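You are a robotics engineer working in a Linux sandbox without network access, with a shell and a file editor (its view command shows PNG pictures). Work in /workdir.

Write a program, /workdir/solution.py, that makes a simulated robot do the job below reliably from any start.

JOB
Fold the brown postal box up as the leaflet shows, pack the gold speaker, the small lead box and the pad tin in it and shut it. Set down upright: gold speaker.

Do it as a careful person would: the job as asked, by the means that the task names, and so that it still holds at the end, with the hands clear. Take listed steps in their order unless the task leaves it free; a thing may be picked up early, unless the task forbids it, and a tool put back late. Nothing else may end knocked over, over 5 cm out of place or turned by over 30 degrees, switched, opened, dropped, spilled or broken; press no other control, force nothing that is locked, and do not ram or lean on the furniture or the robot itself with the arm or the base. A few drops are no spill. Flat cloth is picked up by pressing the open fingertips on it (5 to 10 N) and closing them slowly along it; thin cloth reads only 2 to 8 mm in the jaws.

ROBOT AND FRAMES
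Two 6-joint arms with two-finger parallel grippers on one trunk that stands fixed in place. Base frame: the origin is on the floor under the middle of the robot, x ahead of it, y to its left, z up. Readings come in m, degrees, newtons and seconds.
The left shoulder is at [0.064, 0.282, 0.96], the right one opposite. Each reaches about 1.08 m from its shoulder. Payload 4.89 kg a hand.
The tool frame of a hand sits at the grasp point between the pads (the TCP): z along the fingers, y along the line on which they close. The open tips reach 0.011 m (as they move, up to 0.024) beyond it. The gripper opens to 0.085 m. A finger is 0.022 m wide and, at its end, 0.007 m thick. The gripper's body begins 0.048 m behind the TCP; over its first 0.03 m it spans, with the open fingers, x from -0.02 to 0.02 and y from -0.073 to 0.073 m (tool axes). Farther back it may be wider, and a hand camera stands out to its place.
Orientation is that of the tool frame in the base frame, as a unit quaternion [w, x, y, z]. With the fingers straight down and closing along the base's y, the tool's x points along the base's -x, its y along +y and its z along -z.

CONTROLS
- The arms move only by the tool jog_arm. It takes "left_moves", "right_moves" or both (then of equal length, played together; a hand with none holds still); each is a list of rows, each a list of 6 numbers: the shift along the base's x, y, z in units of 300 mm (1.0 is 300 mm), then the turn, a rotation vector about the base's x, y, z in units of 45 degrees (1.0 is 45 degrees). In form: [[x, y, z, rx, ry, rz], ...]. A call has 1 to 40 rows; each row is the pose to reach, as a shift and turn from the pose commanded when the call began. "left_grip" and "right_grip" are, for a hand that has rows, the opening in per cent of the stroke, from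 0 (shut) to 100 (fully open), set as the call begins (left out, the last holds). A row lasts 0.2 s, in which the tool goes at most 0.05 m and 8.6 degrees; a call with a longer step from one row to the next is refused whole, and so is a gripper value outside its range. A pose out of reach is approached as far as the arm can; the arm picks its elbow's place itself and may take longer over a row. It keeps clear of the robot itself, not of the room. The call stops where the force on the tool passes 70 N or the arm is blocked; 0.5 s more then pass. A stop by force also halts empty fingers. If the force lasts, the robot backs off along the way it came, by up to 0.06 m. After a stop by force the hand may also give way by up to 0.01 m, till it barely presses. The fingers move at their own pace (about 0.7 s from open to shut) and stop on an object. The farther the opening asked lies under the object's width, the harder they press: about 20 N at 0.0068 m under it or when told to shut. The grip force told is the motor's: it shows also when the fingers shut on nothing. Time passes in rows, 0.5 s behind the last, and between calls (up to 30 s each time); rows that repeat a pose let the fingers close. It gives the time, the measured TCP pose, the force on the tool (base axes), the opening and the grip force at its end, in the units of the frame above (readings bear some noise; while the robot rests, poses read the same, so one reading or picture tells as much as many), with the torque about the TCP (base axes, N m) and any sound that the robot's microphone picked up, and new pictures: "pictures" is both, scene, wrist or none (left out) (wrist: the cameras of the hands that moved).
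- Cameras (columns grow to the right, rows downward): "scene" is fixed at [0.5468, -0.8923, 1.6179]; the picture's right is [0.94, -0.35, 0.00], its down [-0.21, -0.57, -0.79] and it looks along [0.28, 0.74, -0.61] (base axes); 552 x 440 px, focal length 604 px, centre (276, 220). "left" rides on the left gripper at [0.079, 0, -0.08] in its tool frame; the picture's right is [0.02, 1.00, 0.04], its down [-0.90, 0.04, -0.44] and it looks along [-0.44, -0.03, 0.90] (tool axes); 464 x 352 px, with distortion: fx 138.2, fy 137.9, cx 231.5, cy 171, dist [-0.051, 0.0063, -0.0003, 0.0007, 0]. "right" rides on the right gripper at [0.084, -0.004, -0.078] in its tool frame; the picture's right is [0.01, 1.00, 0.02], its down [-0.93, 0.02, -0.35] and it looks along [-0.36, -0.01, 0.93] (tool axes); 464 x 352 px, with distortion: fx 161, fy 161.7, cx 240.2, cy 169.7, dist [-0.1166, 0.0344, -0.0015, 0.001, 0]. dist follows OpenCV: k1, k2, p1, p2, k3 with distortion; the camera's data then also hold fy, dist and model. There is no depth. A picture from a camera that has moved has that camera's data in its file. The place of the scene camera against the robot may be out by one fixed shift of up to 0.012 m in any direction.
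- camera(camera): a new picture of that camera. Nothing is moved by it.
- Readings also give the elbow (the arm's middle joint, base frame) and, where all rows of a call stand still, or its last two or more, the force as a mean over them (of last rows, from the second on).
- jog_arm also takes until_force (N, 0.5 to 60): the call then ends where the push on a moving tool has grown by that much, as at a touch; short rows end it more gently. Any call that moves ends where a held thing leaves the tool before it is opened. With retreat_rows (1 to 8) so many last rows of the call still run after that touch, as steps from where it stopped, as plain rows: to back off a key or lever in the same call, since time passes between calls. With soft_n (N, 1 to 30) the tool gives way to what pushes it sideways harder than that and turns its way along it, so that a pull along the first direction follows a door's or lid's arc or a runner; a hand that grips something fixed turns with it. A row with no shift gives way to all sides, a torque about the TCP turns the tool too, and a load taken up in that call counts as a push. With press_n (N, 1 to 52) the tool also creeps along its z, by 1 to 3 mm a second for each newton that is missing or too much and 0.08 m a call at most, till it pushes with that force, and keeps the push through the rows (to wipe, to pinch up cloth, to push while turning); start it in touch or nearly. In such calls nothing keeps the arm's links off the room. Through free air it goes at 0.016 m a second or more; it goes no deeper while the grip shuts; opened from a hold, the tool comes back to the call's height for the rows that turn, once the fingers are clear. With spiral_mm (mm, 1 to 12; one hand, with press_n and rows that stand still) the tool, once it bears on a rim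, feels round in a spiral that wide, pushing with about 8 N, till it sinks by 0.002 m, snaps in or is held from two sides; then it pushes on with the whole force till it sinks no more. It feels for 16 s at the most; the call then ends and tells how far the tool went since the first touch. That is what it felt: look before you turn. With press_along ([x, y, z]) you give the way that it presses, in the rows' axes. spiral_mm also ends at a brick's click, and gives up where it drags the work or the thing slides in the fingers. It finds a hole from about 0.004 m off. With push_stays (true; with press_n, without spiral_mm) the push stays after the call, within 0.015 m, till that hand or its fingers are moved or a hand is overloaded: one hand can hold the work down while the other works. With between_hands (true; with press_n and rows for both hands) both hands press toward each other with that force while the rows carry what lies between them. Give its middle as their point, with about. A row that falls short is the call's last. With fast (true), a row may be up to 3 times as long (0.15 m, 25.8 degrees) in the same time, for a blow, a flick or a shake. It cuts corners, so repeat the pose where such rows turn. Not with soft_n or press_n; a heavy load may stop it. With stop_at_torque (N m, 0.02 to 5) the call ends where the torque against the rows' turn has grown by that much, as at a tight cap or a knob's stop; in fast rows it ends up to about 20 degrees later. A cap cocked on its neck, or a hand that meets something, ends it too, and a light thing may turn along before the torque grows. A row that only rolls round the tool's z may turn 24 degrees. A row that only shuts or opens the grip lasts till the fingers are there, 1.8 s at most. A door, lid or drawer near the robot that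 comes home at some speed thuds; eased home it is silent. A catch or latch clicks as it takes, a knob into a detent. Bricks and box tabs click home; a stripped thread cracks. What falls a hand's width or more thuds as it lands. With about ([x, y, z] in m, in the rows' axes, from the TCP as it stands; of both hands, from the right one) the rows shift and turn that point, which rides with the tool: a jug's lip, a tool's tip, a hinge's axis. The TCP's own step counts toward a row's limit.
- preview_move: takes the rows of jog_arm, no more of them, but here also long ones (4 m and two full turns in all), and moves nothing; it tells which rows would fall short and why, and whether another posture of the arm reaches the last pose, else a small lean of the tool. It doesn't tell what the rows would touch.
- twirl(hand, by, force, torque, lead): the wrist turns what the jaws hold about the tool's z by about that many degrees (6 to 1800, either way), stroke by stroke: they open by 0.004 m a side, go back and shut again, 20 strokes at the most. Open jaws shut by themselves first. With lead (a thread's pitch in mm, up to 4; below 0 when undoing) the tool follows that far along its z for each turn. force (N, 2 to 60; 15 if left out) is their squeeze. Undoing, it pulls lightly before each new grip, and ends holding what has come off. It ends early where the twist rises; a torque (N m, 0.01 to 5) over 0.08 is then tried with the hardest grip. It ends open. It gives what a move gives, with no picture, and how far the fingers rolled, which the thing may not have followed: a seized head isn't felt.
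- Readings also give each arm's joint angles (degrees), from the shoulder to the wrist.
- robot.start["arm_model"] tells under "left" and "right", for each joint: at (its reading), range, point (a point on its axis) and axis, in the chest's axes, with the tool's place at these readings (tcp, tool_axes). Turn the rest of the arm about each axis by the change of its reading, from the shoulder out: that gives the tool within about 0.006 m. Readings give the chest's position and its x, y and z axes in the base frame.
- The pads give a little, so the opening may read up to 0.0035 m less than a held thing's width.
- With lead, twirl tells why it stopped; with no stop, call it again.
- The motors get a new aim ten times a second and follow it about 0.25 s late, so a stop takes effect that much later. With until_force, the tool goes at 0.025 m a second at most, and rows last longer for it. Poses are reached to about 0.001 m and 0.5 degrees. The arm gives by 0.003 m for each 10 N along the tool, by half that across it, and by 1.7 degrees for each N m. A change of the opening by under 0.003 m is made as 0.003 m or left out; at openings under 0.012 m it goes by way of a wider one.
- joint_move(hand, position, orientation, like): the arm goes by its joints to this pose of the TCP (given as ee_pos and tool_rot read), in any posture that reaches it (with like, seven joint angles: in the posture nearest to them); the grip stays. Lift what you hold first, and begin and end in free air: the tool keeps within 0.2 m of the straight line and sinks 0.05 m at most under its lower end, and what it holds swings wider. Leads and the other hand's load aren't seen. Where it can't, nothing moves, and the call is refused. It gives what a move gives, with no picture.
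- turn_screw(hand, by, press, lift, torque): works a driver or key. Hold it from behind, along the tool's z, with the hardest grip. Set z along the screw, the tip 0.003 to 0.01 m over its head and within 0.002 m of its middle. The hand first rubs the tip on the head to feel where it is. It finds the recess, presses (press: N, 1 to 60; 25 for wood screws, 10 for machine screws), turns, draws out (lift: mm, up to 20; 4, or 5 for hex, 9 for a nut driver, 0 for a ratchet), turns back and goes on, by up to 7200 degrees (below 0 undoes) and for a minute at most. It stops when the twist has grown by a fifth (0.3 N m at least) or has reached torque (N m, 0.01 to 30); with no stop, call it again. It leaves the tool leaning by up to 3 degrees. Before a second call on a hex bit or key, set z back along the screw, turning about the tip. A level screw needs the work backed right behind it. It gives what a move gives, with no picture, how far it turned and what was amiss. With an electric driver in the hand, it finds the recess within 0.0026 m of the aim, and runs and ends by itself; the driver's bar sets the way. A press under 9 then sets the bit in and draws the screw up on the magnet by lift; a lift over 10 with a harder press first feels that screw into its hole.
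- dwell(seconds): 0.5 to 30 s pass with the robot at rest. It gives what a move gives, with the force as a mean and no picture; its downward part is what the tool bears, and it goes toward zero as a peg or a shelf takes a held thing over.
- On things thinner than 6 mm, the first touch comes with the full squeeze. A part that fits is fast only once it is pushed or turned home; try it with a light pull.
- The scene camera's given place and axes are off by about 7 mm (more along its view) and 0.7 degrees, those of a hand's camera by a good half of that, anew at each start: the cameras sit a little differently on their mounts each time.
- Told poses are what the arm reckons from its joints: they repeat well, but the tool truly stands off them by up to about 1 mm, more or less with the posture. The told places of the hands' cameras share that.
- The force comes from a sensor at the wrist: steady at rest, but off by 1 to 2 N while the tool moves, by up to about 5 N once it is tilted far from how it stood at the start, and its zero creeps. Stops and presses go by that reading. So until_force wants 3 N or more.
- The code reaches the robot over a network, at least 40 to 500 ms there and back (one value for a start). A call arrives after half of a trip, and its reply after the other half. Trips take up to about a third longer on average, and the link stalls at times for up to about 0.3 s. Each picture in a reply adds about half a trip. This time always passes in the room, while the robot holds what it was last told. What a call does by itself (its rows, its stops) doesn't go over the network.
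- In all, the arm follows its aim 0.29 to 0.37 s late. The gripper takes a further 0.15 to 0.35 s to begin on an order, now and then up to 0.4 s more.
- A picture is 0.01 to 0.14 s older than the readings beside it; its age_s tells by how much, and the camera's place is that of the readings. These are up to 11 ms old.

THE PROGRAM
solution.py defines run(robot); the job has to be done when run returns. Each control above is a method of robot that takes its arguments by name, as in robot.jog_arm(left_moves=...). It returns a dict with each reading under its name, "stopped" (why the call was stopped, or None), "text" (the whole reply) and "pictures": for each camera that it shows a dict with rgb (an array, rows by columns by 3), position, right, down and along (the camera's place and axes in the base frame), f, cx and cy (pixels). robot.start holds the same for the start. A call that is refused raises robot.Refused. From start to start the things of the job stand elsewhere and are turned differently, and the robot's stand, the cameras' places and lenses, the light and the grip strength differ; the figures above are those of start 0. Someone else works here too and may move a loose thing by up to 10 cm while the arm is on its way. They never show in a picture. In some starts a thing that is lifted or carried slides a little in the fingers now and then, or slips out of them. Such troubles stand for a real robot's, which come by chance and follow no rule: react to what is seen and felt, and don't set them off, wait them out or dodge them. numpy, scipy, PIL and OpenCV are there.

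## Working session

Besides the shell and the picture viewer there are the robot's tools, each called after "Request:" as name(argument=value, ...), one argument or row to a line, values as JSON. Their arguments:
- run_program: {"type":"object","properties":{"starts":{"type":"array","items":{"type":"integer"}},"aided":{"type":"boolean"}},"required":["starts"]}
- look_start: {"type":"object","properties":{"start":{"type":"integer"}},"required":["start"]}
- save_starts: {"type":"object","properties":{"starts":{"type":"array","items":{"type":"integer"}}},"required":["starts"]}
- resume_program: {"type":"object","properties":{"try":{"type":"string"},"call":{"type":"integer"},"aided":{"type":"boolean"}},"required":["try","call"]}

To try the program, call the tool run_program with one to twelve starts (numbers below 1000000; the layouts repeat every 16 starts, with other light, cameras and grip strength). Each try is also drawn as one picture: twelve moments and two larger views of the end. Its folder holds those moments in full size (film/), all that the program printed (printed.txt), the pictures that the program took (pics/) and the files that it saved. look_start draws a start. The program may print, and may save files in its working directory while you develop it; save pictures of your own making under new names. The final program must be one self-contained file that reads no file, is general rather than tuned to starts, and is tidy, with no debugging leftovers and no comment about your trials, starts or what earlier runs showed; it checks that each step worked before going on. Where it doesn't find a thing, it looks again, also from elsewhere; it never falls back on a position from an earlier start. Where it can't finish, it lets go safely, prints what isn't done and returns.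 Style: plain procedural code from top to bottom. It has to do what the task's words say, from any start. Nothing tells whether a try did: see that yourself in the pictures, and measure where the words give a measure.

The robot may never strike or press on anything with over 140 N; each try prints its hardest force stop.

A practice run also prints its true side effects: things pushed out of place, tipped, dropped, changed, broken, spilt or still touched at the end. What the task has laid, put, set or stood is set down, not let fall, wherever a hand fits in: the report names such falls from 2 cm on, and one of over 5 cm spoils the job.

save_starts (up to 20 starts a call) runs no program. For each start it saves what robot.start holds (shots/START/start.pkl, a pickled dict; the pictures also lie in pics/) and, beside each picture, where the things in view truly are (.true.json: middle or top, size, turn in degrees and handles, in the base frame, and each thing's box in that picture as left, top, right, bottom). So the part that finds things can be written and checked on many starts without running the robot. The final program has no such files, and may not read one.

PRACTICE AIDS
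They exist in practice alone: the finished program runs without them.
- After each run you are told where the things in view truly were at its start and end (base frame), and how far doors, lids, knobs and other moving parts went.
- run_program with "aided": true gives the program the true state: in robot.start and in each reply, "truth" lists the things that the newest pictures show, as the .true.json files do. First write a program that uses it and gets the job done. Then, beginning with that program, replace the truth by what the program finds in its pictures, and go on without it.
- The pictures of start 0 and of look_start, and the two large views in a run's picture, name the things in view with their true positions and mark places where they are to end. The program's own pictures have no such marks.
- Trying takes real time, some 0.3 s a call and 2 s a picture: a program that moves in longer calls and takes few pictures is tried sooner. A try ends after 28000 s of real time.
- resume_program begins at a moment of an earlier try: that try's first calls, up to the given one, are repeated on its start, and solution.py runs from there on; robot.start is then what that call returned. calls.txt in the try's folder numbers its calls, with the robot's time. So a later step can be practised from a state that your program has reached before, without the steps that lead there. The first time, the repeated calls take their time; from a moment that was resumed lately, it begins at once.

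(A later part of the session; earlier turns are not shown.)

Request:
run_program(
  starts=[153,126,149,120],
  aided=true,
)

```text
start 153: the program ran to its end; ended at 731 s after 376 calls; force stops 0; side effects: none; picture: runs/069_start153/film.png
truly, at the start (base frame, m): brown postal box middle [0.786, 0.164, 0.739], turned -10.0 degrees; gold speaker middle [0.879, -0.179, 0.767], turned -98.0 degrees; brown postal box inside top [0.786, 0.166, 0.741], turned -10.0 degrees; small lead box middle [0.933, -0.116, 0.757], turned -118.0 degrees; pad tin middle [0.983, -0.054, 0.753], turned 111.0 degrees; brown postal box left back ear middle [0.676, 0.276, 0.739], turned to 0.0 degrees (shut 90.0, open 0.0); spray bottle middle [0.828, -0.432, 0.873], turned -143.0 degrees; brown postal box left side middle [0.66, 0.186, 0.739], turned to -0.0 degrees (shut 90.0, open 0.0); brown postal box back wall middle [0.802, 0.258, 0.739], turned to -0.0 degrees (shut 90.0, open 0.0); brown postal box left lid wing middle [0.704, 0.369, 0.739], turned to 0.0 degrees (shut 90.0, open 0.0); brown postal box left front ear middle [0.645, 0.095, 0.739], turned to -0.0 degrees (shut 90.0, open 0.0); brown postal box lid middle [0.817, 0.347, 0.739], turned to -0.0 degrees (shut 90.0, open 0.0); brown postal box front wall middle [0.77, 0.071, 0.739], turned to -0.0 degrees (shut 90.0, open 0.0); brown postal box wall top middle [0.765, 0.038, 0.739], turned to 0.0 degrees (shut 90.0, open 0.0); brown postal box inner wall middle [0.759, 0.007, 0.739], turned to 0.0 degrees (shut 90.0, open 0.0); brown postal box lid flap middle [0.831, 0.431, 0.739], turned to -0.0 degrees (shut 90.0, open 0.0)
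truly, at the end (base frame, m): brown postal box middle [0.728, 0.144, 0.739], turned 1.0 degrees; gold speaker middle [0.784, 0.141, 0.767], turned -128.0 degrees; brown postal box inside top [0.728, 0.146, 0.741], turned 1.0 degrees; small lead box middle [0.674, 0.142, 0.756], turned -89.0 degrees; pad tin middle [0.726, 0.165, 0.752], turned -25.0 degrees; brown postal box back wall middle [0.726, 0.239, 0.739], turned to 0.0 degrees (shut 90.0, open 0.0); brown postal box left side middle [0.601, 0.142, 0.739], turned to 0.0 degrees (shut 90.0, open 0.0); brown postal box left back ear middle [0.599, 0.233, 0.739], turned to 0.0 degrees (shut 90.0, open 0.0); brown postal box front wall middle [0.73, 0.049, 0.739], turned to 0.0 degrees (shut 90.0, open 0.0); brown postal box left front ear middle [0.603, 0.05, 0.739], turned to 0.0 degrees (shut 90.0, open 0.0); brown postal box wall top middle [0.731, 0.016, 0.739], turned to -0.0 degrees (shut 90.0, open 0.0); brown postal box lid middle [0.724, 0.329, 0.739], turned to -0.0 degrees (shut 90.0, open 0.0); brown postal box right side middle [0.856, 0.147, 0.739], turned to 0.0 degrees (shut 90.0, open 0.0); brown postal box right back ear middle [0.854, 0.238, 0.739], turned to 0.0 degrees (shut 90.0, open 0.0); brown postal box left lid wing middle [0.609, 0.33, 0.739], turned to 0.0 degrees (shut 90.0, open 0.0); brown postal box inner wall middle [0.731, -0.016, 0.739], turned to 0.0 degrees (shut 90.0, open 0.0)
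truly, parts that move: brown postal box left back ear turns from 90 (shut) to 0 (open) degrees: 0 at the start, 0 to 0 on the way, 0 at the end; brown postal box left side turns from 90 (shut) to 0 (open) degrees: -0 at the start, -0 to -0 on the way, 0 at the end; brown postal box back wall turns from 90 (shut) to 0 (open) degrees: -0 at the start, -0 to -0 on the way, 0 at the end; brown postal box left lid wing turns from 90 (shut) to 0 (open) degrees: 0 at the start, 0 to 0 on the way, 0 at the end; brown postal box left front ear turns from 90 (shut) to 0 (open) degrees: -0 at the start, -0 to -0 on the way, 0 at the end; brown postal box lid turns from 90 (shut) to 0 (open) degrees: -0 at the start, -0 to -0 on the way, -0 at the end; brown postal box front wall turns from 90 (shut) to 0 (open) degrees: -0 at the start, -0 to -0 on the way, 0 at the end; brown postal box wall top turns from 90 (shut) to 0 (open) degrees: 0 at the start, -0.1 to 0 on the way, -0 at the end

start 126: the program ran to its end; ended at 713 s after 373 calls; force stops 0; side effects: none; picture: runs/069_start126/film.png
truly, at the start (base frame, m): brown postal box middle [0.379, 0.193, 0.743], turned -85.0 degrees; gold speaker middle [0.316, -0.17, 0.77], turned -6.0 degrees; brown postal box inside top [0.38, 0.193, 0.744], turned -85.0 degrees; small lead box middle [0.386, -0.154, 0.76], turned 2.0 degrees; pad tin middle [0.439, -0.115, 0.757], turned 21.0 degrees; order tray middle [0.383, -0.135, 0.747], turned 114.0 degrees; brown postal box left lid wing middle [0.547, 0.325, 0.743], turned to 0.0 degrees (shut 90.0, open 0.0); postal box leaflet middle [0.865, 0.26, 0.874], turned -86.0 degrees; brown postal box lid flap middle [0.634, 0.214, 0.743], turned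 to -0.0 degrees (shut 90.0, open 0.0); brown postal box lid middle [0.553, 0.207, 0.743], turned to -0.0 degrees (shut 90.0, open 0.0); brown postal box left back ear middle [0.454, 0.33, 0.743], turned to 0.0 degrees (shut 90.0, open 0.0); brown postal box right back ear middle [0.476, 0.07, 0.743], turned to 0.0 degrees (shut 90.0, open 0.0); brown postal box back wall middle [0.469, 0.2, 0.743], turned to -0.0 degrees (shut 90.0, open 0.0); brown postal box right lid wing middle [0.566, 0.09, 0.743], turned to 0.0 degrees (shut 90.0, open 0.0); brown postal box right side middle [0.39, 0.063, 0.743], turned to -0.0 degrees (shut 90.0, open 0.0); spray bottle middle [0.877, -0.131, 0.876], turned -55.0 degrees
truly, at the end (base frame, m): brown postal box middle [0.536, 0.225, 0.743], turned -2.0 degrees; gold speaker middle [0.593, 0.218, 0.769], turned -51.0 degrees; brown postal box inside top [0.536, 0.226, 0.744], turned -2.0 degrees; small lead box middle [0.479, 0.224, 0.759], turned -92.0 degrees; pad tin middle [0.535, 0.241, 0.756], turned 79.0 degrees; brown postal box back wall middle [0.539, 0.315, 0.743], turned to 0.0 degrees (shut 90.0, open 0.0); brown postal box left side middle [0.405, 0.229, 0.743], turned to 0.0 degrees (shut 90.0, open 0.0); brown postal box left back ear middle [0.408, 0.315, 0.743], turned to 0.0 degrees (shut 90.0, open 0.0); brown postal box front wall middle [0.533, 0.135, 0.743], turned to 0.0 degrees (shut 90.0, open 0.0); brown postal box left front ear middle [0.403, 0.142, 0.743], turned to 0.0 degrees (shut 90.0, open 0.0); brown postal box wall top middle [0.532, 0.101, 0.743], turned to -0.1 degrees (shut 90.0, open 0.0); brown postal box lid middle [0.541, 0.4, 0.743], turned to -0.0 degrees (shut 90.0, open 0.0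); brown postal box right side middle [0.666, 0.221, 0.743], turned to 0.0 degrees (shut 90.0, open 0.0); brown postal box inner wall middle [0.531, 0.069, 0.743], turned to 0.0 degrees (shut 90.0, open 0.0); brown postal box left lid wing middle [0.424, 0.407, 0.743], turned to 0.0 degrees (shut 90.0, open 0.0); brown postal box right back ear middle [0.669, 0.307, 0.743], turned to 0.0 degrees (shut 90.0, open 0.0)
truly, parts that move: brown postal box left lid wing turns from 90 (shut) to 0 (open) degrees: 0 at the start, 0 to 0 on the way, 0 at the end; brown postal box lid flap turns from 90 (shut) to 0 (open) degrees: -0 at the start, -0 to -0 on the way, 0 at the end; brown postal box lid turns from 90 (shut) to 0 (open) degrees: -0 at the start, -0 to -0 on the way, -0 at the end; brown postal box left back ear turns from 90 (shut) to 0 (open) degrees: 0 at the start, 0 to 0 on the way, 0 at the end; brown postal box right back ear turns from 90 (shut) to 0 (open) degrees: 0 at the start, 0 to 0 on the way, 0 at the end; brown postal box back wall turns from 90 (shut) to 0 (open) degrees: -0 at the start, -0 to -0 on the way, 0 at the end; brown postal box right lid wing turns from 90 (shut) to 0 (open) degrees: 0 at the start, 0 to 0 on the way, 0 at the end; brown postal box right side turns from 90 (shut) to 0 (open) degrees: -0 at the start, -0 to -0 on the way, 0 at the end

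start 149: the program ran to its end; ended at 769 s after 383 calls; force stops 0; side effects: none; picture: runs/069_start149/film.png
truly, at the start (base frame, m): brown postal box middle [0.449, 0.295, 0.733], turned -7.0 degrees; gold speaker middle [0.37, -0.054, 0.76], turned 20.0 degrees; brown postal box inside top [0.449, 0.296, 0.734], turned -7.0 degrees; small lead box middle [0.472, -0.065, 0.75], turned 177.0 degrees; pad tin middle [0.534, -0.055, 0.748], turned -69.0 degrees; postal box leaflet middle [0.835, 0.329, 0.864], turned -89.0 degrees; brown postal box right back ear middle [0.59, 0.37, 0.733], turned to 0.0 degrees (shut 90.0, open 0.0); brown postal box right lid wing middle [0.589, 0.473, 0.733], turned to 0.0 degrees (shut 90.0, open 0.0); order tray middle [0.463, -0.051, 0.737], turned 84.0 degrees; brown postal box right side middle [0.579, 0.279, 0.733], turned to -0.0 degrees (shut 90.0, open 0.0); brown postal box back wall middle [0.461, 0.392, 0.733], turned to -0.0 degrees (shut 90.0, open 0.0); brown postal box lid middle [0.472, 0.484, 0.733], turned to -0.0 degrees (shut 90.0, open 0.0); brown postal box inner wall middle [0.429, 0.128, 0.733], turned to 0.0 degrees (shut 90.0, open 0.0); brown postal box right front ear middle [0.568, 0.187, 0.733], turned to -0.0 degrees (shut 90.0, open 0.0); brown postal box lid flap middle [0.482, 0.571, 0.733], turned to -0.0 degrees (shut 90.0, open 0.0); brown postal box wall top middle [0.433, 0.162, 0.733], turned to 0.0 degrees (shut 90.0, open 0.0)
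truly, at the end (base frame, m): brown postal box middle [0.509, 0.3, 0.733], turned -1.0 degrees; gold speaker middle [0.564, 0.295, 0.76], turned -47.0 degrees; brown postal box inside top [0.509, 0.301, 0.734], turned -1.0 degrees; small lead box middle [0.455, 0.3, 0.749], turned 89.0 degrees; pad tin middle [0.511, 0.321, 0.747], turned -172.0 degrees; brown postal box back wall middle [0.51, 0.398, 0.733], turned to 0.0 degrees (shut 90.0, open 0.0); brown postal box left side middle [0.377, 0.302, 0.733], turned to 0.0 degrees (shut 90.0, open 0.0); brown postal box left back ear middle [0.379, 0.394, 0.733], turned to 0.0 degrees (shut 90.0, open 0.0); brown postal box front wall middle [0.507, 0.202, 0.733], turned to 0.0 degrees (shut 90.0, open 0.0); brown postal box left front ear middle [0.376, 0.209, 0.733], turned to 0.0 degrees (shut 90.0, open 0.0); brown postal box wall top middle [0.506, 0.166, 0.733], turned to -0.0 degrees (shut 90.0, open 0.0); brown postal box right side middle [0.64, 0.297, 0.733], turned to 0.0 degrees (shut 90.0, open 0.0); brown postal box lid middle [0.512, 0.49, 0.733], turned to -0.0 degrees (shut 90.0, open 0.0); brown postal box right back ear middle [0.642, 0.389, 0.733], turned to 0.0 degrees (shut 90.0, open 0.0); brown postal box left lid wing middle [0.394, 0.495, 0.733], turned to 0.0 degrees (shut 90.0, open 0.0); brown postal box inner wall middle [0.506, 0.132, 0.733], turned to 0.0 degrees (shut 90.0, open 0.0)
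truly, parts that move: brown postal box right back ear turns from 90 (shut) to 0 (open) degrees: 0 at the start, 0 to 0 on the way, 0 at the end; brown postal box right lid wing turns from 90 (shut) to 0 (open) degrees: 0 at the start, 0 to 0 on the way, 0 at the end; brown postal box right side turns from 90 (shut) to 0 (open) degrees: -0 at the start, -0 to -0 on the way, 0 at the end; brown postal box back wall turns from 90 (shut) to 0 (open) degrees: -0 at the start, -0 to -0 on the way, 0 at the end; brown postal box lid turns from 90 (shut) to 0 (open) degrees: -0 at the start, -0 to -0 on the way, -0 at the end; brown postal box inner wall turns from 90 (shut) to 0 (open) degrees: 0 at the start, 0 to 0.1 on the way, 0 at the end; brown postal box right front ear turns from 90 (shut) to 0 (open) degrees: -0 at the start, -0 to -0 on the way, 0 at the end; brown postal box lid flap turns from 90 (shut) to 0 (open) degrees: -0 at the start, -0 to -0 on the way, 0 at the end

start 120: the program ran to its end; ended at 766 s after 378 calls; force stops 0; side effects: none; picture: runs/069_start120/film.png
truly, at the start (base frame, m): brown postal box middle [0.692, 0.125, 0.75], turned -83.0 degrees; gold speaker middle [0.824, -0.157, 0.778], turned -170.0 degrees; brown postal box inside top [0.694, 0.125, 0.752], turned -83.0 degrees; small lead box middle [0.974, -0.098, 0.768], turned 101.0 degrees; pad tin middle [0.876, -0.127, 0.765], turned 27.0 degrees; brown postal box left front ear middle [0.582, 0.245, 0.75], turned to -0.0 degrees (shut 90.0, open 0.0); brown postal box left side middle [0.677, 0.257, 0.75], turned to -0.0 degrees (shut 90.0, open 0.0); brown postal box front wall middle [0.595, 0.114, 0.75], turned to -0.0 degrees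 (shut 90.0, open 0.0); brown postal box left back ear middle [0.769, 0.267, 0.75], turned to 0.0 degrees (shut 90.0, open 0.0); brown postal box wall top middle [0.562, 0.11, 0.75], turned to -0.0 degrees (shut 90.0, open 0.0); brown postal box inner wall middle [0.53, 0.106, 0.75], turned to -0.0 degrees (shut 90.0, open 0.0); spray bottle middle [1.004, -0.326, 0.884], turned -121.0 degrees; brown postal box back wall middle [0.789, 0.137, 0.75], turned to -0.0 degrees (shut 90.0, open 0.0); brown postal box left lid wing middle [0.869, 0.266, 0.75], turned to 0.0 degrees (shut 90.0, open 0.0); brown postal box right front ear middle [0.613, -0.017, 0.75], turned to -0.0 degrees (shut 90.0, open 0.0); order tray middle [0.902, -0.13, 0.754], turned 100.0 degrees
truly, at the end (base frame, m): brown postal box middle [0.651, 0.138, 0.75], turned -1.0 degrees; gold speaker middle [0.709, 0.134, 0.777], turned 165.0 degrees; brown postal box inside top [0.651, 0.14, 0.752], turned -1.0 degrees; small lead box middle [0.591, 0.139, 0.767], turned -91.0 degrees; pad tin middle [0.653, 0.162, 0.764], turned -81.0 degrees; brown postal box back wall middle [0.652, 0.236, 0.75], turned to 0.0 degrees (shut 90.0, open 0.0); brown postal box left side middle [0.518, 0.14, 0.75], turned to -0.0 degrees (shut 90.0, open 0.0); brown postal box left back ear middle [0.52, 0.234, 0.75], turned to 0.0 degrees (shut 90.0, open 0.0); brown postal box front wall middle [0.649, 0.041, 0.75], turned to 0.0 degrees (shut 90.0, open 0.0); brown postal box left front ear middle [0.517, 0.046, 0.75], turned to -0.0 degrees (shut 90.0, open 0.0); brown postal box wall top middle [0.648, 0.007, 0.75], turned to -0.0 degrees (shut 90.0, open 0.0); brown postal box lid middle [0.654, 0.328, 0.75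], turned to -0.0 degrees (shut 90.0, open 0.0); brown postal box right side middle [0.783, 0.136, 0.75], turned to 0.0 degrees (shut 90.0, open 0.0); brown postal box left lid wing middle [0.534, 0.333, 0.75], turned to 0.0 degrees (shut 90.0, open 0.0); brown postal box right back ear middle [0.784, 0.229, 0.75], turned to 0.0 degrees (shut 90.0, open 0.0); brown postal box inner wall middle [0.648, -0.025, 0.75], turned to 0.0 degrees (shut 90.0, open 0.0)
truly, parts that move: brown postal box left front ear turns from 90 (shut) to 0 (open) degrees: -0 at the start, -0 to -0 on the way, -0 at the end; brown postal box left side turns from 90 (shut) to 0 (open) degrees: -0 at the start, -0 to -0 on the way, -0 at the end; brown postal box front wall turns from 90 (shut) to 0 (open) degrees: -0 at the start, -0 to -0 on the way, 0 at the end; brown postal box left back ear turns from 90 (shut) to 0 (open) degrees: 0 at the start, 0 to 0 on the way, 0 at the end; brown postal box wall top turns from 90 (shut) to 0 (open) degrees: -0 at the start, -0.1 to -0 on the way, -0 at the end; brown postal box inner wall turns from 90 (shut) to 0 (open) degrees: -0 at the start, -0 to 0.1 on the way, 0 at the end; brown postal box back wall turns from 90 (shut) to 0 (open) degrees: -0 at the start, -0 to -0 on the way, 0 at the end; brown postal box left lid wing turns from 90 (shut) to 0 (open) degrees: 0 at the start, 0 to 0 on the way, 0 at the end
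```

```bash
cd /workdir && for d in runs/069*; do echo $d; cut -c1-200 $d/log.txt; done
```

```text
runs/069_start120
gold speaker [645. -20. 748.] [  -5. -159.] [48, 48, 50]
0 True 90 90.0 [-4.  2. 28.]
1 True 0 -175.0 [-4.  0. 29.]
2 True 90 91.0 [-3.  0. 28.]
3 True 0 -174.0 [-4.  0. 29.]
placed True
small lead box [650. -20. 748.] [  -1. -158.] [46, 36, 30]
0 True 90 90.0 [-3.  0. 27.]
1 True 0 -90.0 [-3.  0. 19.]
2 True 90 90.0 [-3. -1. 27.]
3 True 0 -90.0 [-3.  0. 19.]
placed True
pad tin [650. -20. 748.] [  -1. -159.] [42, 42, 24]
0 True 86 -107.0 [ 0. -2. 25.]
1 True 0 11.0 [-2. -1. 16.]
2 True 86 -110.0 [-1. -1. 25.]
3 True 0 11.0 [-2. -1. 16.]
placed True
runs/069_start126
gold speaker [530.  65. 741.] [  -5. -154.] [48, 48, 50]
0 True 90 90.0 [-2.  1. 27.]
1 True 0 -21.0 [-3.  0. 28.]
2 True 90 90.0 [-3. -1. 27.]
3 True 0 -19.0 [-4. -1. 28.]
placed True
small lead box [530.  65. 741.] [  -5. -154.] [36, 46, 30]
0 True 90 -97.0 [-4.  0. 21.]
1 True 0 0.0 [-3. -1. 18.]
2 True 90 -96.0 [-3. -1. 21.]
3 True 0 0.0 [-3. -1. 18.]
placed True
pad tin [530.  65. 741.] [  -5. -154.] [42, 42, 24]
0 True 86 134.0 [ 0. -3. 24.]
1 True 0 -6.0 [-3. -1. 15.]
2 True 86 118.0 [-1. -2. 24.]
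3 True 0 -9.0 [-3. -1. 15.]
placed True
runs/069_start149
gold speaker [505. 140. 731.] [  -3. -160.] [48, 48, 50]
0 True 90 90.0 [-3.  2. 28.]
1 True 0 -6.0 [-3.  0. 29.]
2 True 90 90.0 [-3. -1. 28.]
3 True 0 -6.0 [-4.  0. 29.]
placed True
small lead box [505. 140. 731.] [  -3. -159.] [36, 46, 30]
0 True 90 -90.0 [-3. -1. 22.]
1 True 0 -180.0 [-2. -1. 19.]
2 True 90 -90.0 [-3. -1. 22.]
3 True 0 -180.0 [-2. -1. 18.]
placed True
pad tin [505. 140. 731.] [  -3. -160.] [42, 42, 24]
0 True 86 90.0 [-1.  0. 25.]
1 True 0 -84.0 [-3. -2. 16.]
2 True 86 92.0 [-1. -1. 25.]
3 True 0 -81.0 [-3. -1. 16.]
placed True
runs/069_start153
gold speaker [730. -15. 737.] [   1. -159.] [48, 48, 50]
0 True 90 90.0 [-4.  0. 28.]
1 True 0 -109.0 [-5.  0. 30.]
2 True 90 90.0 [-5.  0. 28.]
3 True 0 -110.0 [-5.  0. 30.]
placed True
small lead box [730. -15. 737.] [   2. -159.] [36, 46, 30]
0 True 90 91.0 [-4.  0. 22.]
1 True 0 0.0 [-4. -1. 19.]
2 True 90 -94.0 [-4. -1. 22.]
3 True 0 0.0 [-4. -1. 19.]
placed True
pad tin [730. -15. 737.] [   2. -159.] [42, 42, 24]
0 True 86 88.0 [ 0. -2. 25.]
1 True 0 -112.0 [-3. -1. 15.]
2 True 86 85.0 [ 0. -3. 25.]
3 True 0 -116.0 [-4. -1. 15.]
placed True
```

```bash
cd /workdir && wc -l dev/final.py && sed -n 1,420p dev/final.py
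```

```text
1227 dev/final.py
"""Folds the postal box as the leaflet shows, packs the three items into it and shuts it.

Lengths are in mm, angles in degrees and poses are 4 x 4 matrices. The frame of the box has its origin under the middle
of the floor panel, x along the front wall and y toward the lid; L, W and H are its length, width and height.
"""
import re
from itertools import product
from types import SimpleNamespace

import cv2
import numpy as np
from scipy.ndimage import gaussian_filter1d, grey_erosion, map_coordinates
from scipy.spatial.transform import Rotation

HANDS = ("left", "right")
SHOULDERS = {"left": np.array([60, 420, 960]), "right": np.array([60, -420, 960])}
OPEN = {"left": 85, "right": 85}
DOWN = np.array([0, 0, -1])
CARD = 3.0
CELL = 5
ITEMS = {"gold speaker": SimpleNamespace(round=True, frail=False, widths=(48, 48), height=50, hold=26),
         "small lead box": SimpleNamespace(round=False, frail=True, widths=(36, 46), height=30, hold=15),
         "pad tin": SimpleNamespace(round=True, frail=False, widths=(42, 42), height=24, hold=10)}


# Geometry

def sin(angle):
    return np.sin(np.radians(angle))


def cos(angle):
    return np.cos(np.radians(angle))


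def polar(radius, angle):
    return radius * np.array([cos(angle), 0, sin(angle)])


def shift(x, y, z):
    pose = np.eye(4)
    pose[:3, 3] = x, y, z
    return pose


def turn(axis, angle):
    pose = np.eye(4)
    i, j = {"x": (1, 2), "y": (2, 0), "z": (0, 1)}[axis]
    pose[i, i] = pose[j, j] = cos(angle)
    pose[j, i] = sin(angle)
    pose[i, j] = -sin(angle)
    return pose


def up(pose, height):
    return shift(0, 0, height) @ pose


def transform(pose, points):
    return np.asarray(points) @ pose[:3, :3].T + pose[:3, 3]


def heading(pose):
    return np.degrees(np.arctan2(pose[1, 0], pose[0, 0]))


def distance(a, b):
    return np.linalg.norm((a - b)[:3, 3])


def apart(a, b):
    """The farthest that a point near the box lies from itself in these two poses."""
    return np.linalg.norm((a - b)[:2, 3]) + 100 * np.linalg.norm((a - b)[:2, 0])


def turn_between(a, b):
    return Rotation.from_matrix(b[:3, :3] @ a[:3, :3].T).as_rotvec(degrees=True)


def blend(a, b, part):
    pose = a + (b - a) * part
    pose[:3, :3] = Rotation.from_rotvec(turn_between(a, b) * part, degrees=True).as_matrix() @ a[:3, :3]
    return pose


# Moving the hands

def tip_length(gap):
    """How far the fingertips stand beyond the TCP at this opening."""
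    return np.sqrt(57.5 ** 2 - (gap / 2 - 5.6) ** 2) - 33.2


def fingers(gap, camera):
    """TCP pose of a hand pointing down, with the middle of its fingertips at the origin."""
    return shift(0, 0, tip_length(gap)) @ turn("z", camera) @ turn("x", 180)


def measured(job, hand):
    w, x, y, z = job.reply[hand + "_tool_rot"]
    pose = shift(*1000 * np.array(job.reply[hand + "_ee_pos"]))
    pose[:3, :3] = Rotation.from_quat([x, y, z, w]).as_matrix()
    return pose


def force(job, hand):
    return np.array(job.reply[hand + "_wrist_force"])


def opening(job, hand):
    return 1000 * job.reply[hand + "_opening"]


def wrist(hand, pose):
    """Place of the wrist, counted from the arm's shoulder."""
    return transform(pose, [0, 0, -242]) - SHOULDERS[hand]


def spare_reach(hand, pose):
    """How much farther the arm could stretch at this pose."""
    x, y, z = wrist(hand, pose)
    return 820 - np.hypot(np.hypot(x, y) - 105, z)


def body_room(hand, pose):
    """How much nearer the wrist could come to the robot's body at this pose."""
    return np.hypot(*wrist(hand, pose)[:2]) - 288


def hand_room(pose, gap, points):
    """How far the nearest of the points lies outside a hand with this pose and opening."""
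    x, y, z = transform(np.linalg.inv(pose @ shift(0, 0, tip_length(gap))), points).T
    half_x, half_y = np.interp(-z, [35, 65, 95], [11, 20, 38]), gap / 2 + np.interp(-z, [0, 35, 48], [7, 12, 31])
    return np.max([abs(x) - half_x, abs(y) - half_y, z], axis=0).min()


def wrist_roll(hand, pose):
    """The angle of the arm's last joint at this pose."""
    x, y, _ = wrist(hand, pose)
    pan = np.arctan2(y, x) + np.sign(SHOULDERS[hand][1]) * np.arcsin(133 / max(133, np.hypot(x, y)))
    return (heading(pose) - np.degrees(pan)) % 360 - 180


def reachable(hand, pose):
    """The pose, leaned about the fingertips as little as the arm needs to get there."""
    x, y, _ = wrist(hand, pose)
    tips = shift(*transform(pose, [0, 0, 20])) @ turn("z", np.degrees(np.arctan2(y, x)))
    for lean in sorted(range(-20, 21), key=abs):
        leaned = tips @ turn("y", lean) @ np.linalg.inv(tips) @ pose
        if spare_reach(hand, leaned) > 3 and body_room(hand, leaned) > 0:
            return leaned
    return pose


def within_reach(hand, pose):
    """The pose, drawn toward the shoulder till the arm reaches it with ease."""
    while spare_reach(hand, pose) < 30:
        pose = shift(*-0.02 * wrist(hand, pose)[:2], 0) @ pose
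    return pose


def lookout(hand, point, camera=180):
    """Pose from which the open hand's camera looks down from about this point."""
    return within_reach(hand, shift(*point) @ fingers(85, camera))


def jog(job, rows, grips, options):
    """One call of jog_arm. A stop takes the push off a resting hand, so that push is restored."""
    call = dict(options)
    for hand, poses in rows.items():
        start = job.aim[hand]
        call[hand + "_moves"] = [np.r_[(p - start)[:3, 3] / 300, turn_between(start, p) / 45].tolist() for p in poses]
        if grips.get(hand) is not None:
            call[hand + "_grip"] = min(100.0, grips[hand] / 0.85)
    reply = job.reply = job.robot.jog_arm(**call)
    job.aim.update({hand: poses[-1] for hand, poses in rows.items()})
    job.sounds += "".join(re.findall("heard:.*", reply["text"]))
    if reply["stopped"] or "out of reach" in reply["text"]:
        wanted = dict(job.aim)
        job.aim.update({hand: measured(job, hand) for hand in (HANDS if reply["stopped"] else rows)})
        for hand in set(HANDS) - set(rows):
            if "held thing left" in reply["text"] and distance(wanted[hand], job.aim[hand]) > 2:
                move(job, hand, [wanted[hand]], speed=40)
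    return reply


def make_rows(job, paths, speed):
    """The paths of the hands, cut into steps that are short enough for rows at this speed."""
    rows, starts = {hand: [] for hand in paths}, [job.aim[hand] for hand in paths]
    for goals in zip(*paths.values()):
        count = 1 + int(max(max(distance(a, b) / (0.2 * speed), np.linalg.norm(turn_between(a, b)) / 8.4)
                            for a, b in zip(starts, goals)))
        for hand, a, b in zip(paths, starts, goals):
            rows[hand] += [blend(a, b, (k + 1) / count) for k in range(count)]
        starts = goals
    return rows


def move_hands(job, paths, grips=None, speed=200, rest=0, **options):
    """Takes the hands through their poses. False after a touch that was asked for; raises if a hand can't go on."""
    goals = {hand: [reachable(hand, pose) for pose in path] for hand, path in paths.items()}
    rows = make_rows(job, {hand: poses + poses[-1:] * rest for hand, poses in goals.items()}, speed)
    cuts = 0
    while any(rows.values()):
        reply = jog(job, {hand: poses[:40] for hand, poses in rows.items()}, grips or {}, options)
        row = re.search(r"(stopped in|out of reach.*?) row (\d+).*", reply["text"])
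        short = max(map(float, re.findall(r"short by ([\d.]+) m", reply["text"])), default=0)
        done, cuts = (int(row[2]), cuts + 1) if row else (40, cuts)
        if "held thing left" in reply["text"] and job.picked_at is None and cuts < 12:
            done -= cuts < 3
        elif reply["stopped"] and "as was asked" in reply["text"]:
            return False
        elif reply["stopped"] or short > 0.012 or cuts >= 12:
            raise RuntimeError(row[0] if row else reply["stopped"])
        else:
            grips = None
        rows = make_rows(job, {hand: poses[done:] for hand, poses in rows.items()}, speed)
    return True


def move(job, hand, path, grip=None, **options):
    return move_hands(job, {hand: path}, {hand: grip}, **options)


def route(job, hand, pose, height):
    """A way to the pose over this height above the table, on which the wrist rolls the way that it can."""
    start, goal = (up(p, max(0, job.box[2, 3] + height + tip_length(0) - p[2, 3])) for p in (job.aim[hand], pose))
    roll = wrist_roll(hand, goal) - wrist_roll(hand, start)
    return [start, blend(start @ turn("z", -roll / 2), goal @ turn("z", roll / 2), 0.5), goal, pose]


def travel(job, hand, pose, grip=None, height=110, rest=0):
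    """Lifts the hand, and takes it over the work to a pose."""
    start, *way = route(job, hand, pose, height)
    if distance(job.aim[hand], start) > 1:
        move(job, hand, [start], rest=1)
        if distance(job.aim[hand], measured(job, hand)) > 2.5:
            job.aim[hand] = measured(job, hand)
    move(job, hand, way, grip, rest=rest)


def press(job, hand, direction, push, first, limit):
    """Advances by first, then stepwise up to limit, till the hand pushes this hard; tells whether it does."""
    start, free = job.aim[hand], force(job, hand)
    depth = first
    while depth <= limit:
        move(job, hand, [shift(*depth * direction) @ start], speed=40, rest=2)
        missing = push - (free - force(job, hand)) @ direction
        if missing < 0.2 * push:
            return True
        depth += max(1.5, missing / 2.2)
    return False


# The model of the box

def set_size(job, length, width, height):
    job.L, job.W, job.H = length, width, height
    job.lid, job.flap = width - 9.8, height - 7.5


def panels(job):
    """Frame and outline of each panel of the box as it is folded now."""
    L, W, H, lid, flap = job.L, job.W, job.H, job.lid, job.flap

    def strip(length, half, taper=0):
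        return [(0, -half), (length, taper - half), (length, half - taper), (0, half)]
    plan = [("front", "floor", 0, -W / 2, -90, strip(H, L / 2)),
            ("top", "front", H, 0, 0, strip(6.6, L / 2 - 4)),
            ("inner", "top", 6.6, 0, 0, strip(H - 1.5, L / 2 - 4)),
            ("back", "floor", 0, W / 2, 90, strip(H, L / 2)),
            ("lid", "back", H, 0, 0, strip(lid, L / 2 - 5)),
            ("flap", "lid", lid, 0, 0, strip(flap, L / 2 - 10, 11))]
    for side in -1, 1:
        curve = [(0, .05), (.3, .105), (.6, .24), (.82, .39), (1, .55), (1, .78), (0, .95)]
        plan += [(("side", side), "floor", side * L / 2, 0, 90 - 90 * side, strip(H, W / 2 - 3.5)),
                 (("tab", side), "inner", H - 1.5, side * 0.285 * L, 0, strip(3, 0.095 * L)),
                 (("wing", side), "lid", 0, side * (5 - L / 2), -90 * side, [(a * flap, side * b * lid) for a, b in curve])]
        for end, ear in (-1, 0.31 * L), (1, 60.5):
            shape = [(0, 2.5), (ear, 2.5), (ear, H - 11), (0.68 * ear, H - 2), (0, H - 2)]
            plan.append((("ear", side, end), ("side", side), 0, side * end * (W / 2 - 3.5), 90 * side * end,
                         [(a, -side * end * b) for a, b in shape]))
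    floor = job.box @ shift(0, W / 2, CARD / 2) @ turn("x", -job.folds.get("tipped", 0)) @ shift(0, -W / 2, 0)
    found = {"floor": (floor, np.array(strip(L, W / 2)) - [L / 2, 0])}
    for name, parent, x, y, outward, outline in plan:
        angle = max(job.folds.get(name, 0), -0.4 * job.folds.get(parent, 0))
        found[name] = found[parent][0] @ shift(x, y, 0) @ turn("z", outward) @ turn("y", -angle), np.array(outline)
    return found


def faces(job):
    """Both faces of every panel, as polygons in the base frame."""
    return [transform(frame, np.c_[outline, np.full(len(outline), level)])
            for frame, outline in panels(job).values() for level in (-CARD / 2, CARD / 2)]


def borders(polygons, count=12):
    """Points along the edges of each polygon."""
    parts = np.arange(count)[:, None] / count
    return [(p[:, None] + (np.roll(p, -1, 0) - p)[:, None] * parts).reshape(-1, 3) for p in polygons]


def crease_frame(job, x, y, outward):
    """Frame on a crease of the box: y along the crease, x outward across the flat panel."""
    return job.box @ shift(x, y, 0) @ turn("z", outward)


def side_frame(job, side):
    return crease_frame(job, side * job.L / 2, job.W / 2 - 30, 90 - 90 * side)


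def front_point(job, wall, bend, reach):
    """Point on the outside of the inner wall, from the front crease, with the wall raised and bent over so far."""
    return polar(job.H, wall) + polar(6.6, wall + bend / 2) + polar(reach, wall + bend) + polar(CARD / 2, wall + bend - 90) + [0, 0, CARD / 2]


def front_rim(job, x):
    return job.box @ shift(x, -job.W / 2 + 3.3, job.H + CARD)


def wall_grip(job):
    """Pose in which the right hand pinches the double front wall."""
    return front_rim(job, 20) @ shift(0, 0, -39) @ fingers(10, 0)


def lid_point(job, angle, reach):
    """Point on the lid, from the back crease, with the back wall and the lid turned by this angle in all."""
    return polar(job.H, np.clip(angle - job.folds["lid"], 20, 90)) + polar(reach, angle) + [0, 0, CARD / 2]


def above_box(job, hand, x, y, height, camera=180):
    point = transform(job.box, [0, 55, 0]) + [x, y - 55, height]
    return lookout(hand, point, camera)


# Seeing

def warmth(colours):
    return (colours[..., 0] - colours[..., 2]) / (colours[..., 0] + colours[..., 2] + 20)


def make_view(job, hand, picture):
    """The picture with its camera's data, its colours against the table's, and where it shows card (1) or not (-1)."""
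    pose = shift(*1000 * np.array(picture["position"]))
    pose[:3, :3] = Rotation.from_matrix(np.transpose([picture["right"], picture["down"], picture["along"]])).as_matrix()
    image = np.float32(picture["rgb"])
    part = image[:2 * len(image) // 3].reshape(-1, 3)
    light = part[:, 1] + part[:, 2]
    colours = image / job.white.setdefault(hand, np.median(part[light >= np.percentile(light, 55)], axis=0))
    card = np.where((warmth(150 * colours) > job.brown[hand]) & (colours[..., 0] > 0.2), 1, -1 * (colours.max(-1) > 0.4))
    return SimpleNamespace(hand=hand, pose=pose, image=image, colours=colours, card=np.float32(card),
                           focal=np.array([picture["f"], picture.get("fy", picture["f"])]),
                           centre=np.array([picture["cx"], picture["cy"]]) - 0.5, dist=picture.get("dist", [0] * 5))


def photograph(job, hand):
    return make_view(job, hand, job.robot.camera(camera=hand)["pictures"][hand])


def look_down(job, hand, x, y, height, camera):
    travel(job, hand, above_box(job, hand, x, y, height, camera), rest=1)
    return photograph(job, hand)


def stand_back(job):
    """Takes both hands up clear of the box, and gives their views of it."""
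    ways = {hand: route(job, hand, above_box(job, hand, 30, y, 235), 235) for hand, y in zip(HANDS, (220, -100))}
    move_hands(job, {hand: ways[hand][:1] for hand in HANDS}, speed=120)
    move_hands(job, {hand: ways[hand][1:] for hand in HANDS}, OPEN, rest=1)
    return [photograph(job, hand) for hand in HANDS]


def project(job, view, points):
    """Pixels of points in the base frame; points out of sight land far outside the picture."""
    mount = job.mount[view.hand]
    local = (transform(np.linalg.inv(view.pose), points) - mount[:3]) @ Rotation.from_rotvec(mount[3:], degrees=True).as_matrix()
    x, y = np.moveaxis(local[..., :2] / np.maximum(local[..., 2:], 1), -1, 0).clip(-9, 9)
    k1, k2, p1, p2, k3 = view.dist
    square = x * x + y * y
    gain = 1 + square * (k1 + square * (k2 + square * k3))
    bent = np.stack([x * gain + 2 * p1 * x * y + p2 * (square + 2 * x * x),
                     y * gain + 2 * p2 * x * y + p1 * (square + 2 * y * y)], -1)
    return np.where(((square < 5) & (local[..., 2] > 10))[..., None], bent * view.focal + view.centre, -999)


def sample(image, pixels):
    return cv2.remap(image, np.float32(pixels), None, cv2.INTER_LINEAR)


def silhouette(job, view, polygons, zoom=1):
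    mask = np.zeros(np.multiply(view.image.shape[:2], zoom), np.uint8)
    for border in borders(polygons):
        pixels = project(job, view, border)
        pixels = pixels[pixels[:, 0] != -999]
        if len(pixels) > 2:
            cv2.fillPoly(mask, [np.int32(16 * zoom * pixels)], 1, shift=4)
    return mask


def coverage(job, views):
    """By how many pixels the modelled box covers more card than other things."""
    return sum(np.sum(silhouette(job, view, faces(job)) * (view.card - 0.2)) for view in views)


def match_edges(job, view, reach):
    """Pairs points on the outline of the modelled box with the card's edge within reach (mm) of them."""
    polygons = faces(job)
    points = np.vstack(borders(polygons))
    pixels = project(job, view, points)
    along = np.roll(pixels, -1, 0) - pixels
    normal = along[:, ::-1] * [1, -1] / (np.linalg.norm(along, axis=1, keepdims=True) + 1e-9)
    mask = cv2.morphologyEx(silhouette(job, view, polygons, 6), cv2.MORPH_CLOSE, np.ones((19, 19)))
    ahead, behind = (sample(mask, 6 * (pixels + way * normal)[None])[0] for way in (0.25, -0.25))
    normal[ahead > behind] *= -1
    index = np.flatnonzero((ahead != behind) & ((np.arange(len(points)) + 1) % 12 > 2))
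    if not len(index):
        return index, pixels[index], normal[index]
    scale = view.focal[0] / np.linalg.norm(job.box[:3, 3] - view.pose[:3, 3])
    steps = np.arange(-int(4 * reach * scale) - 12, int(4 * reach * scale) + 13) / 4
    colours = sample(view.image, pixels[index, None] + normal[index, None] * steps[:, None])
    inside, outside = colours[:, :-20], colours[:, 20:]
```

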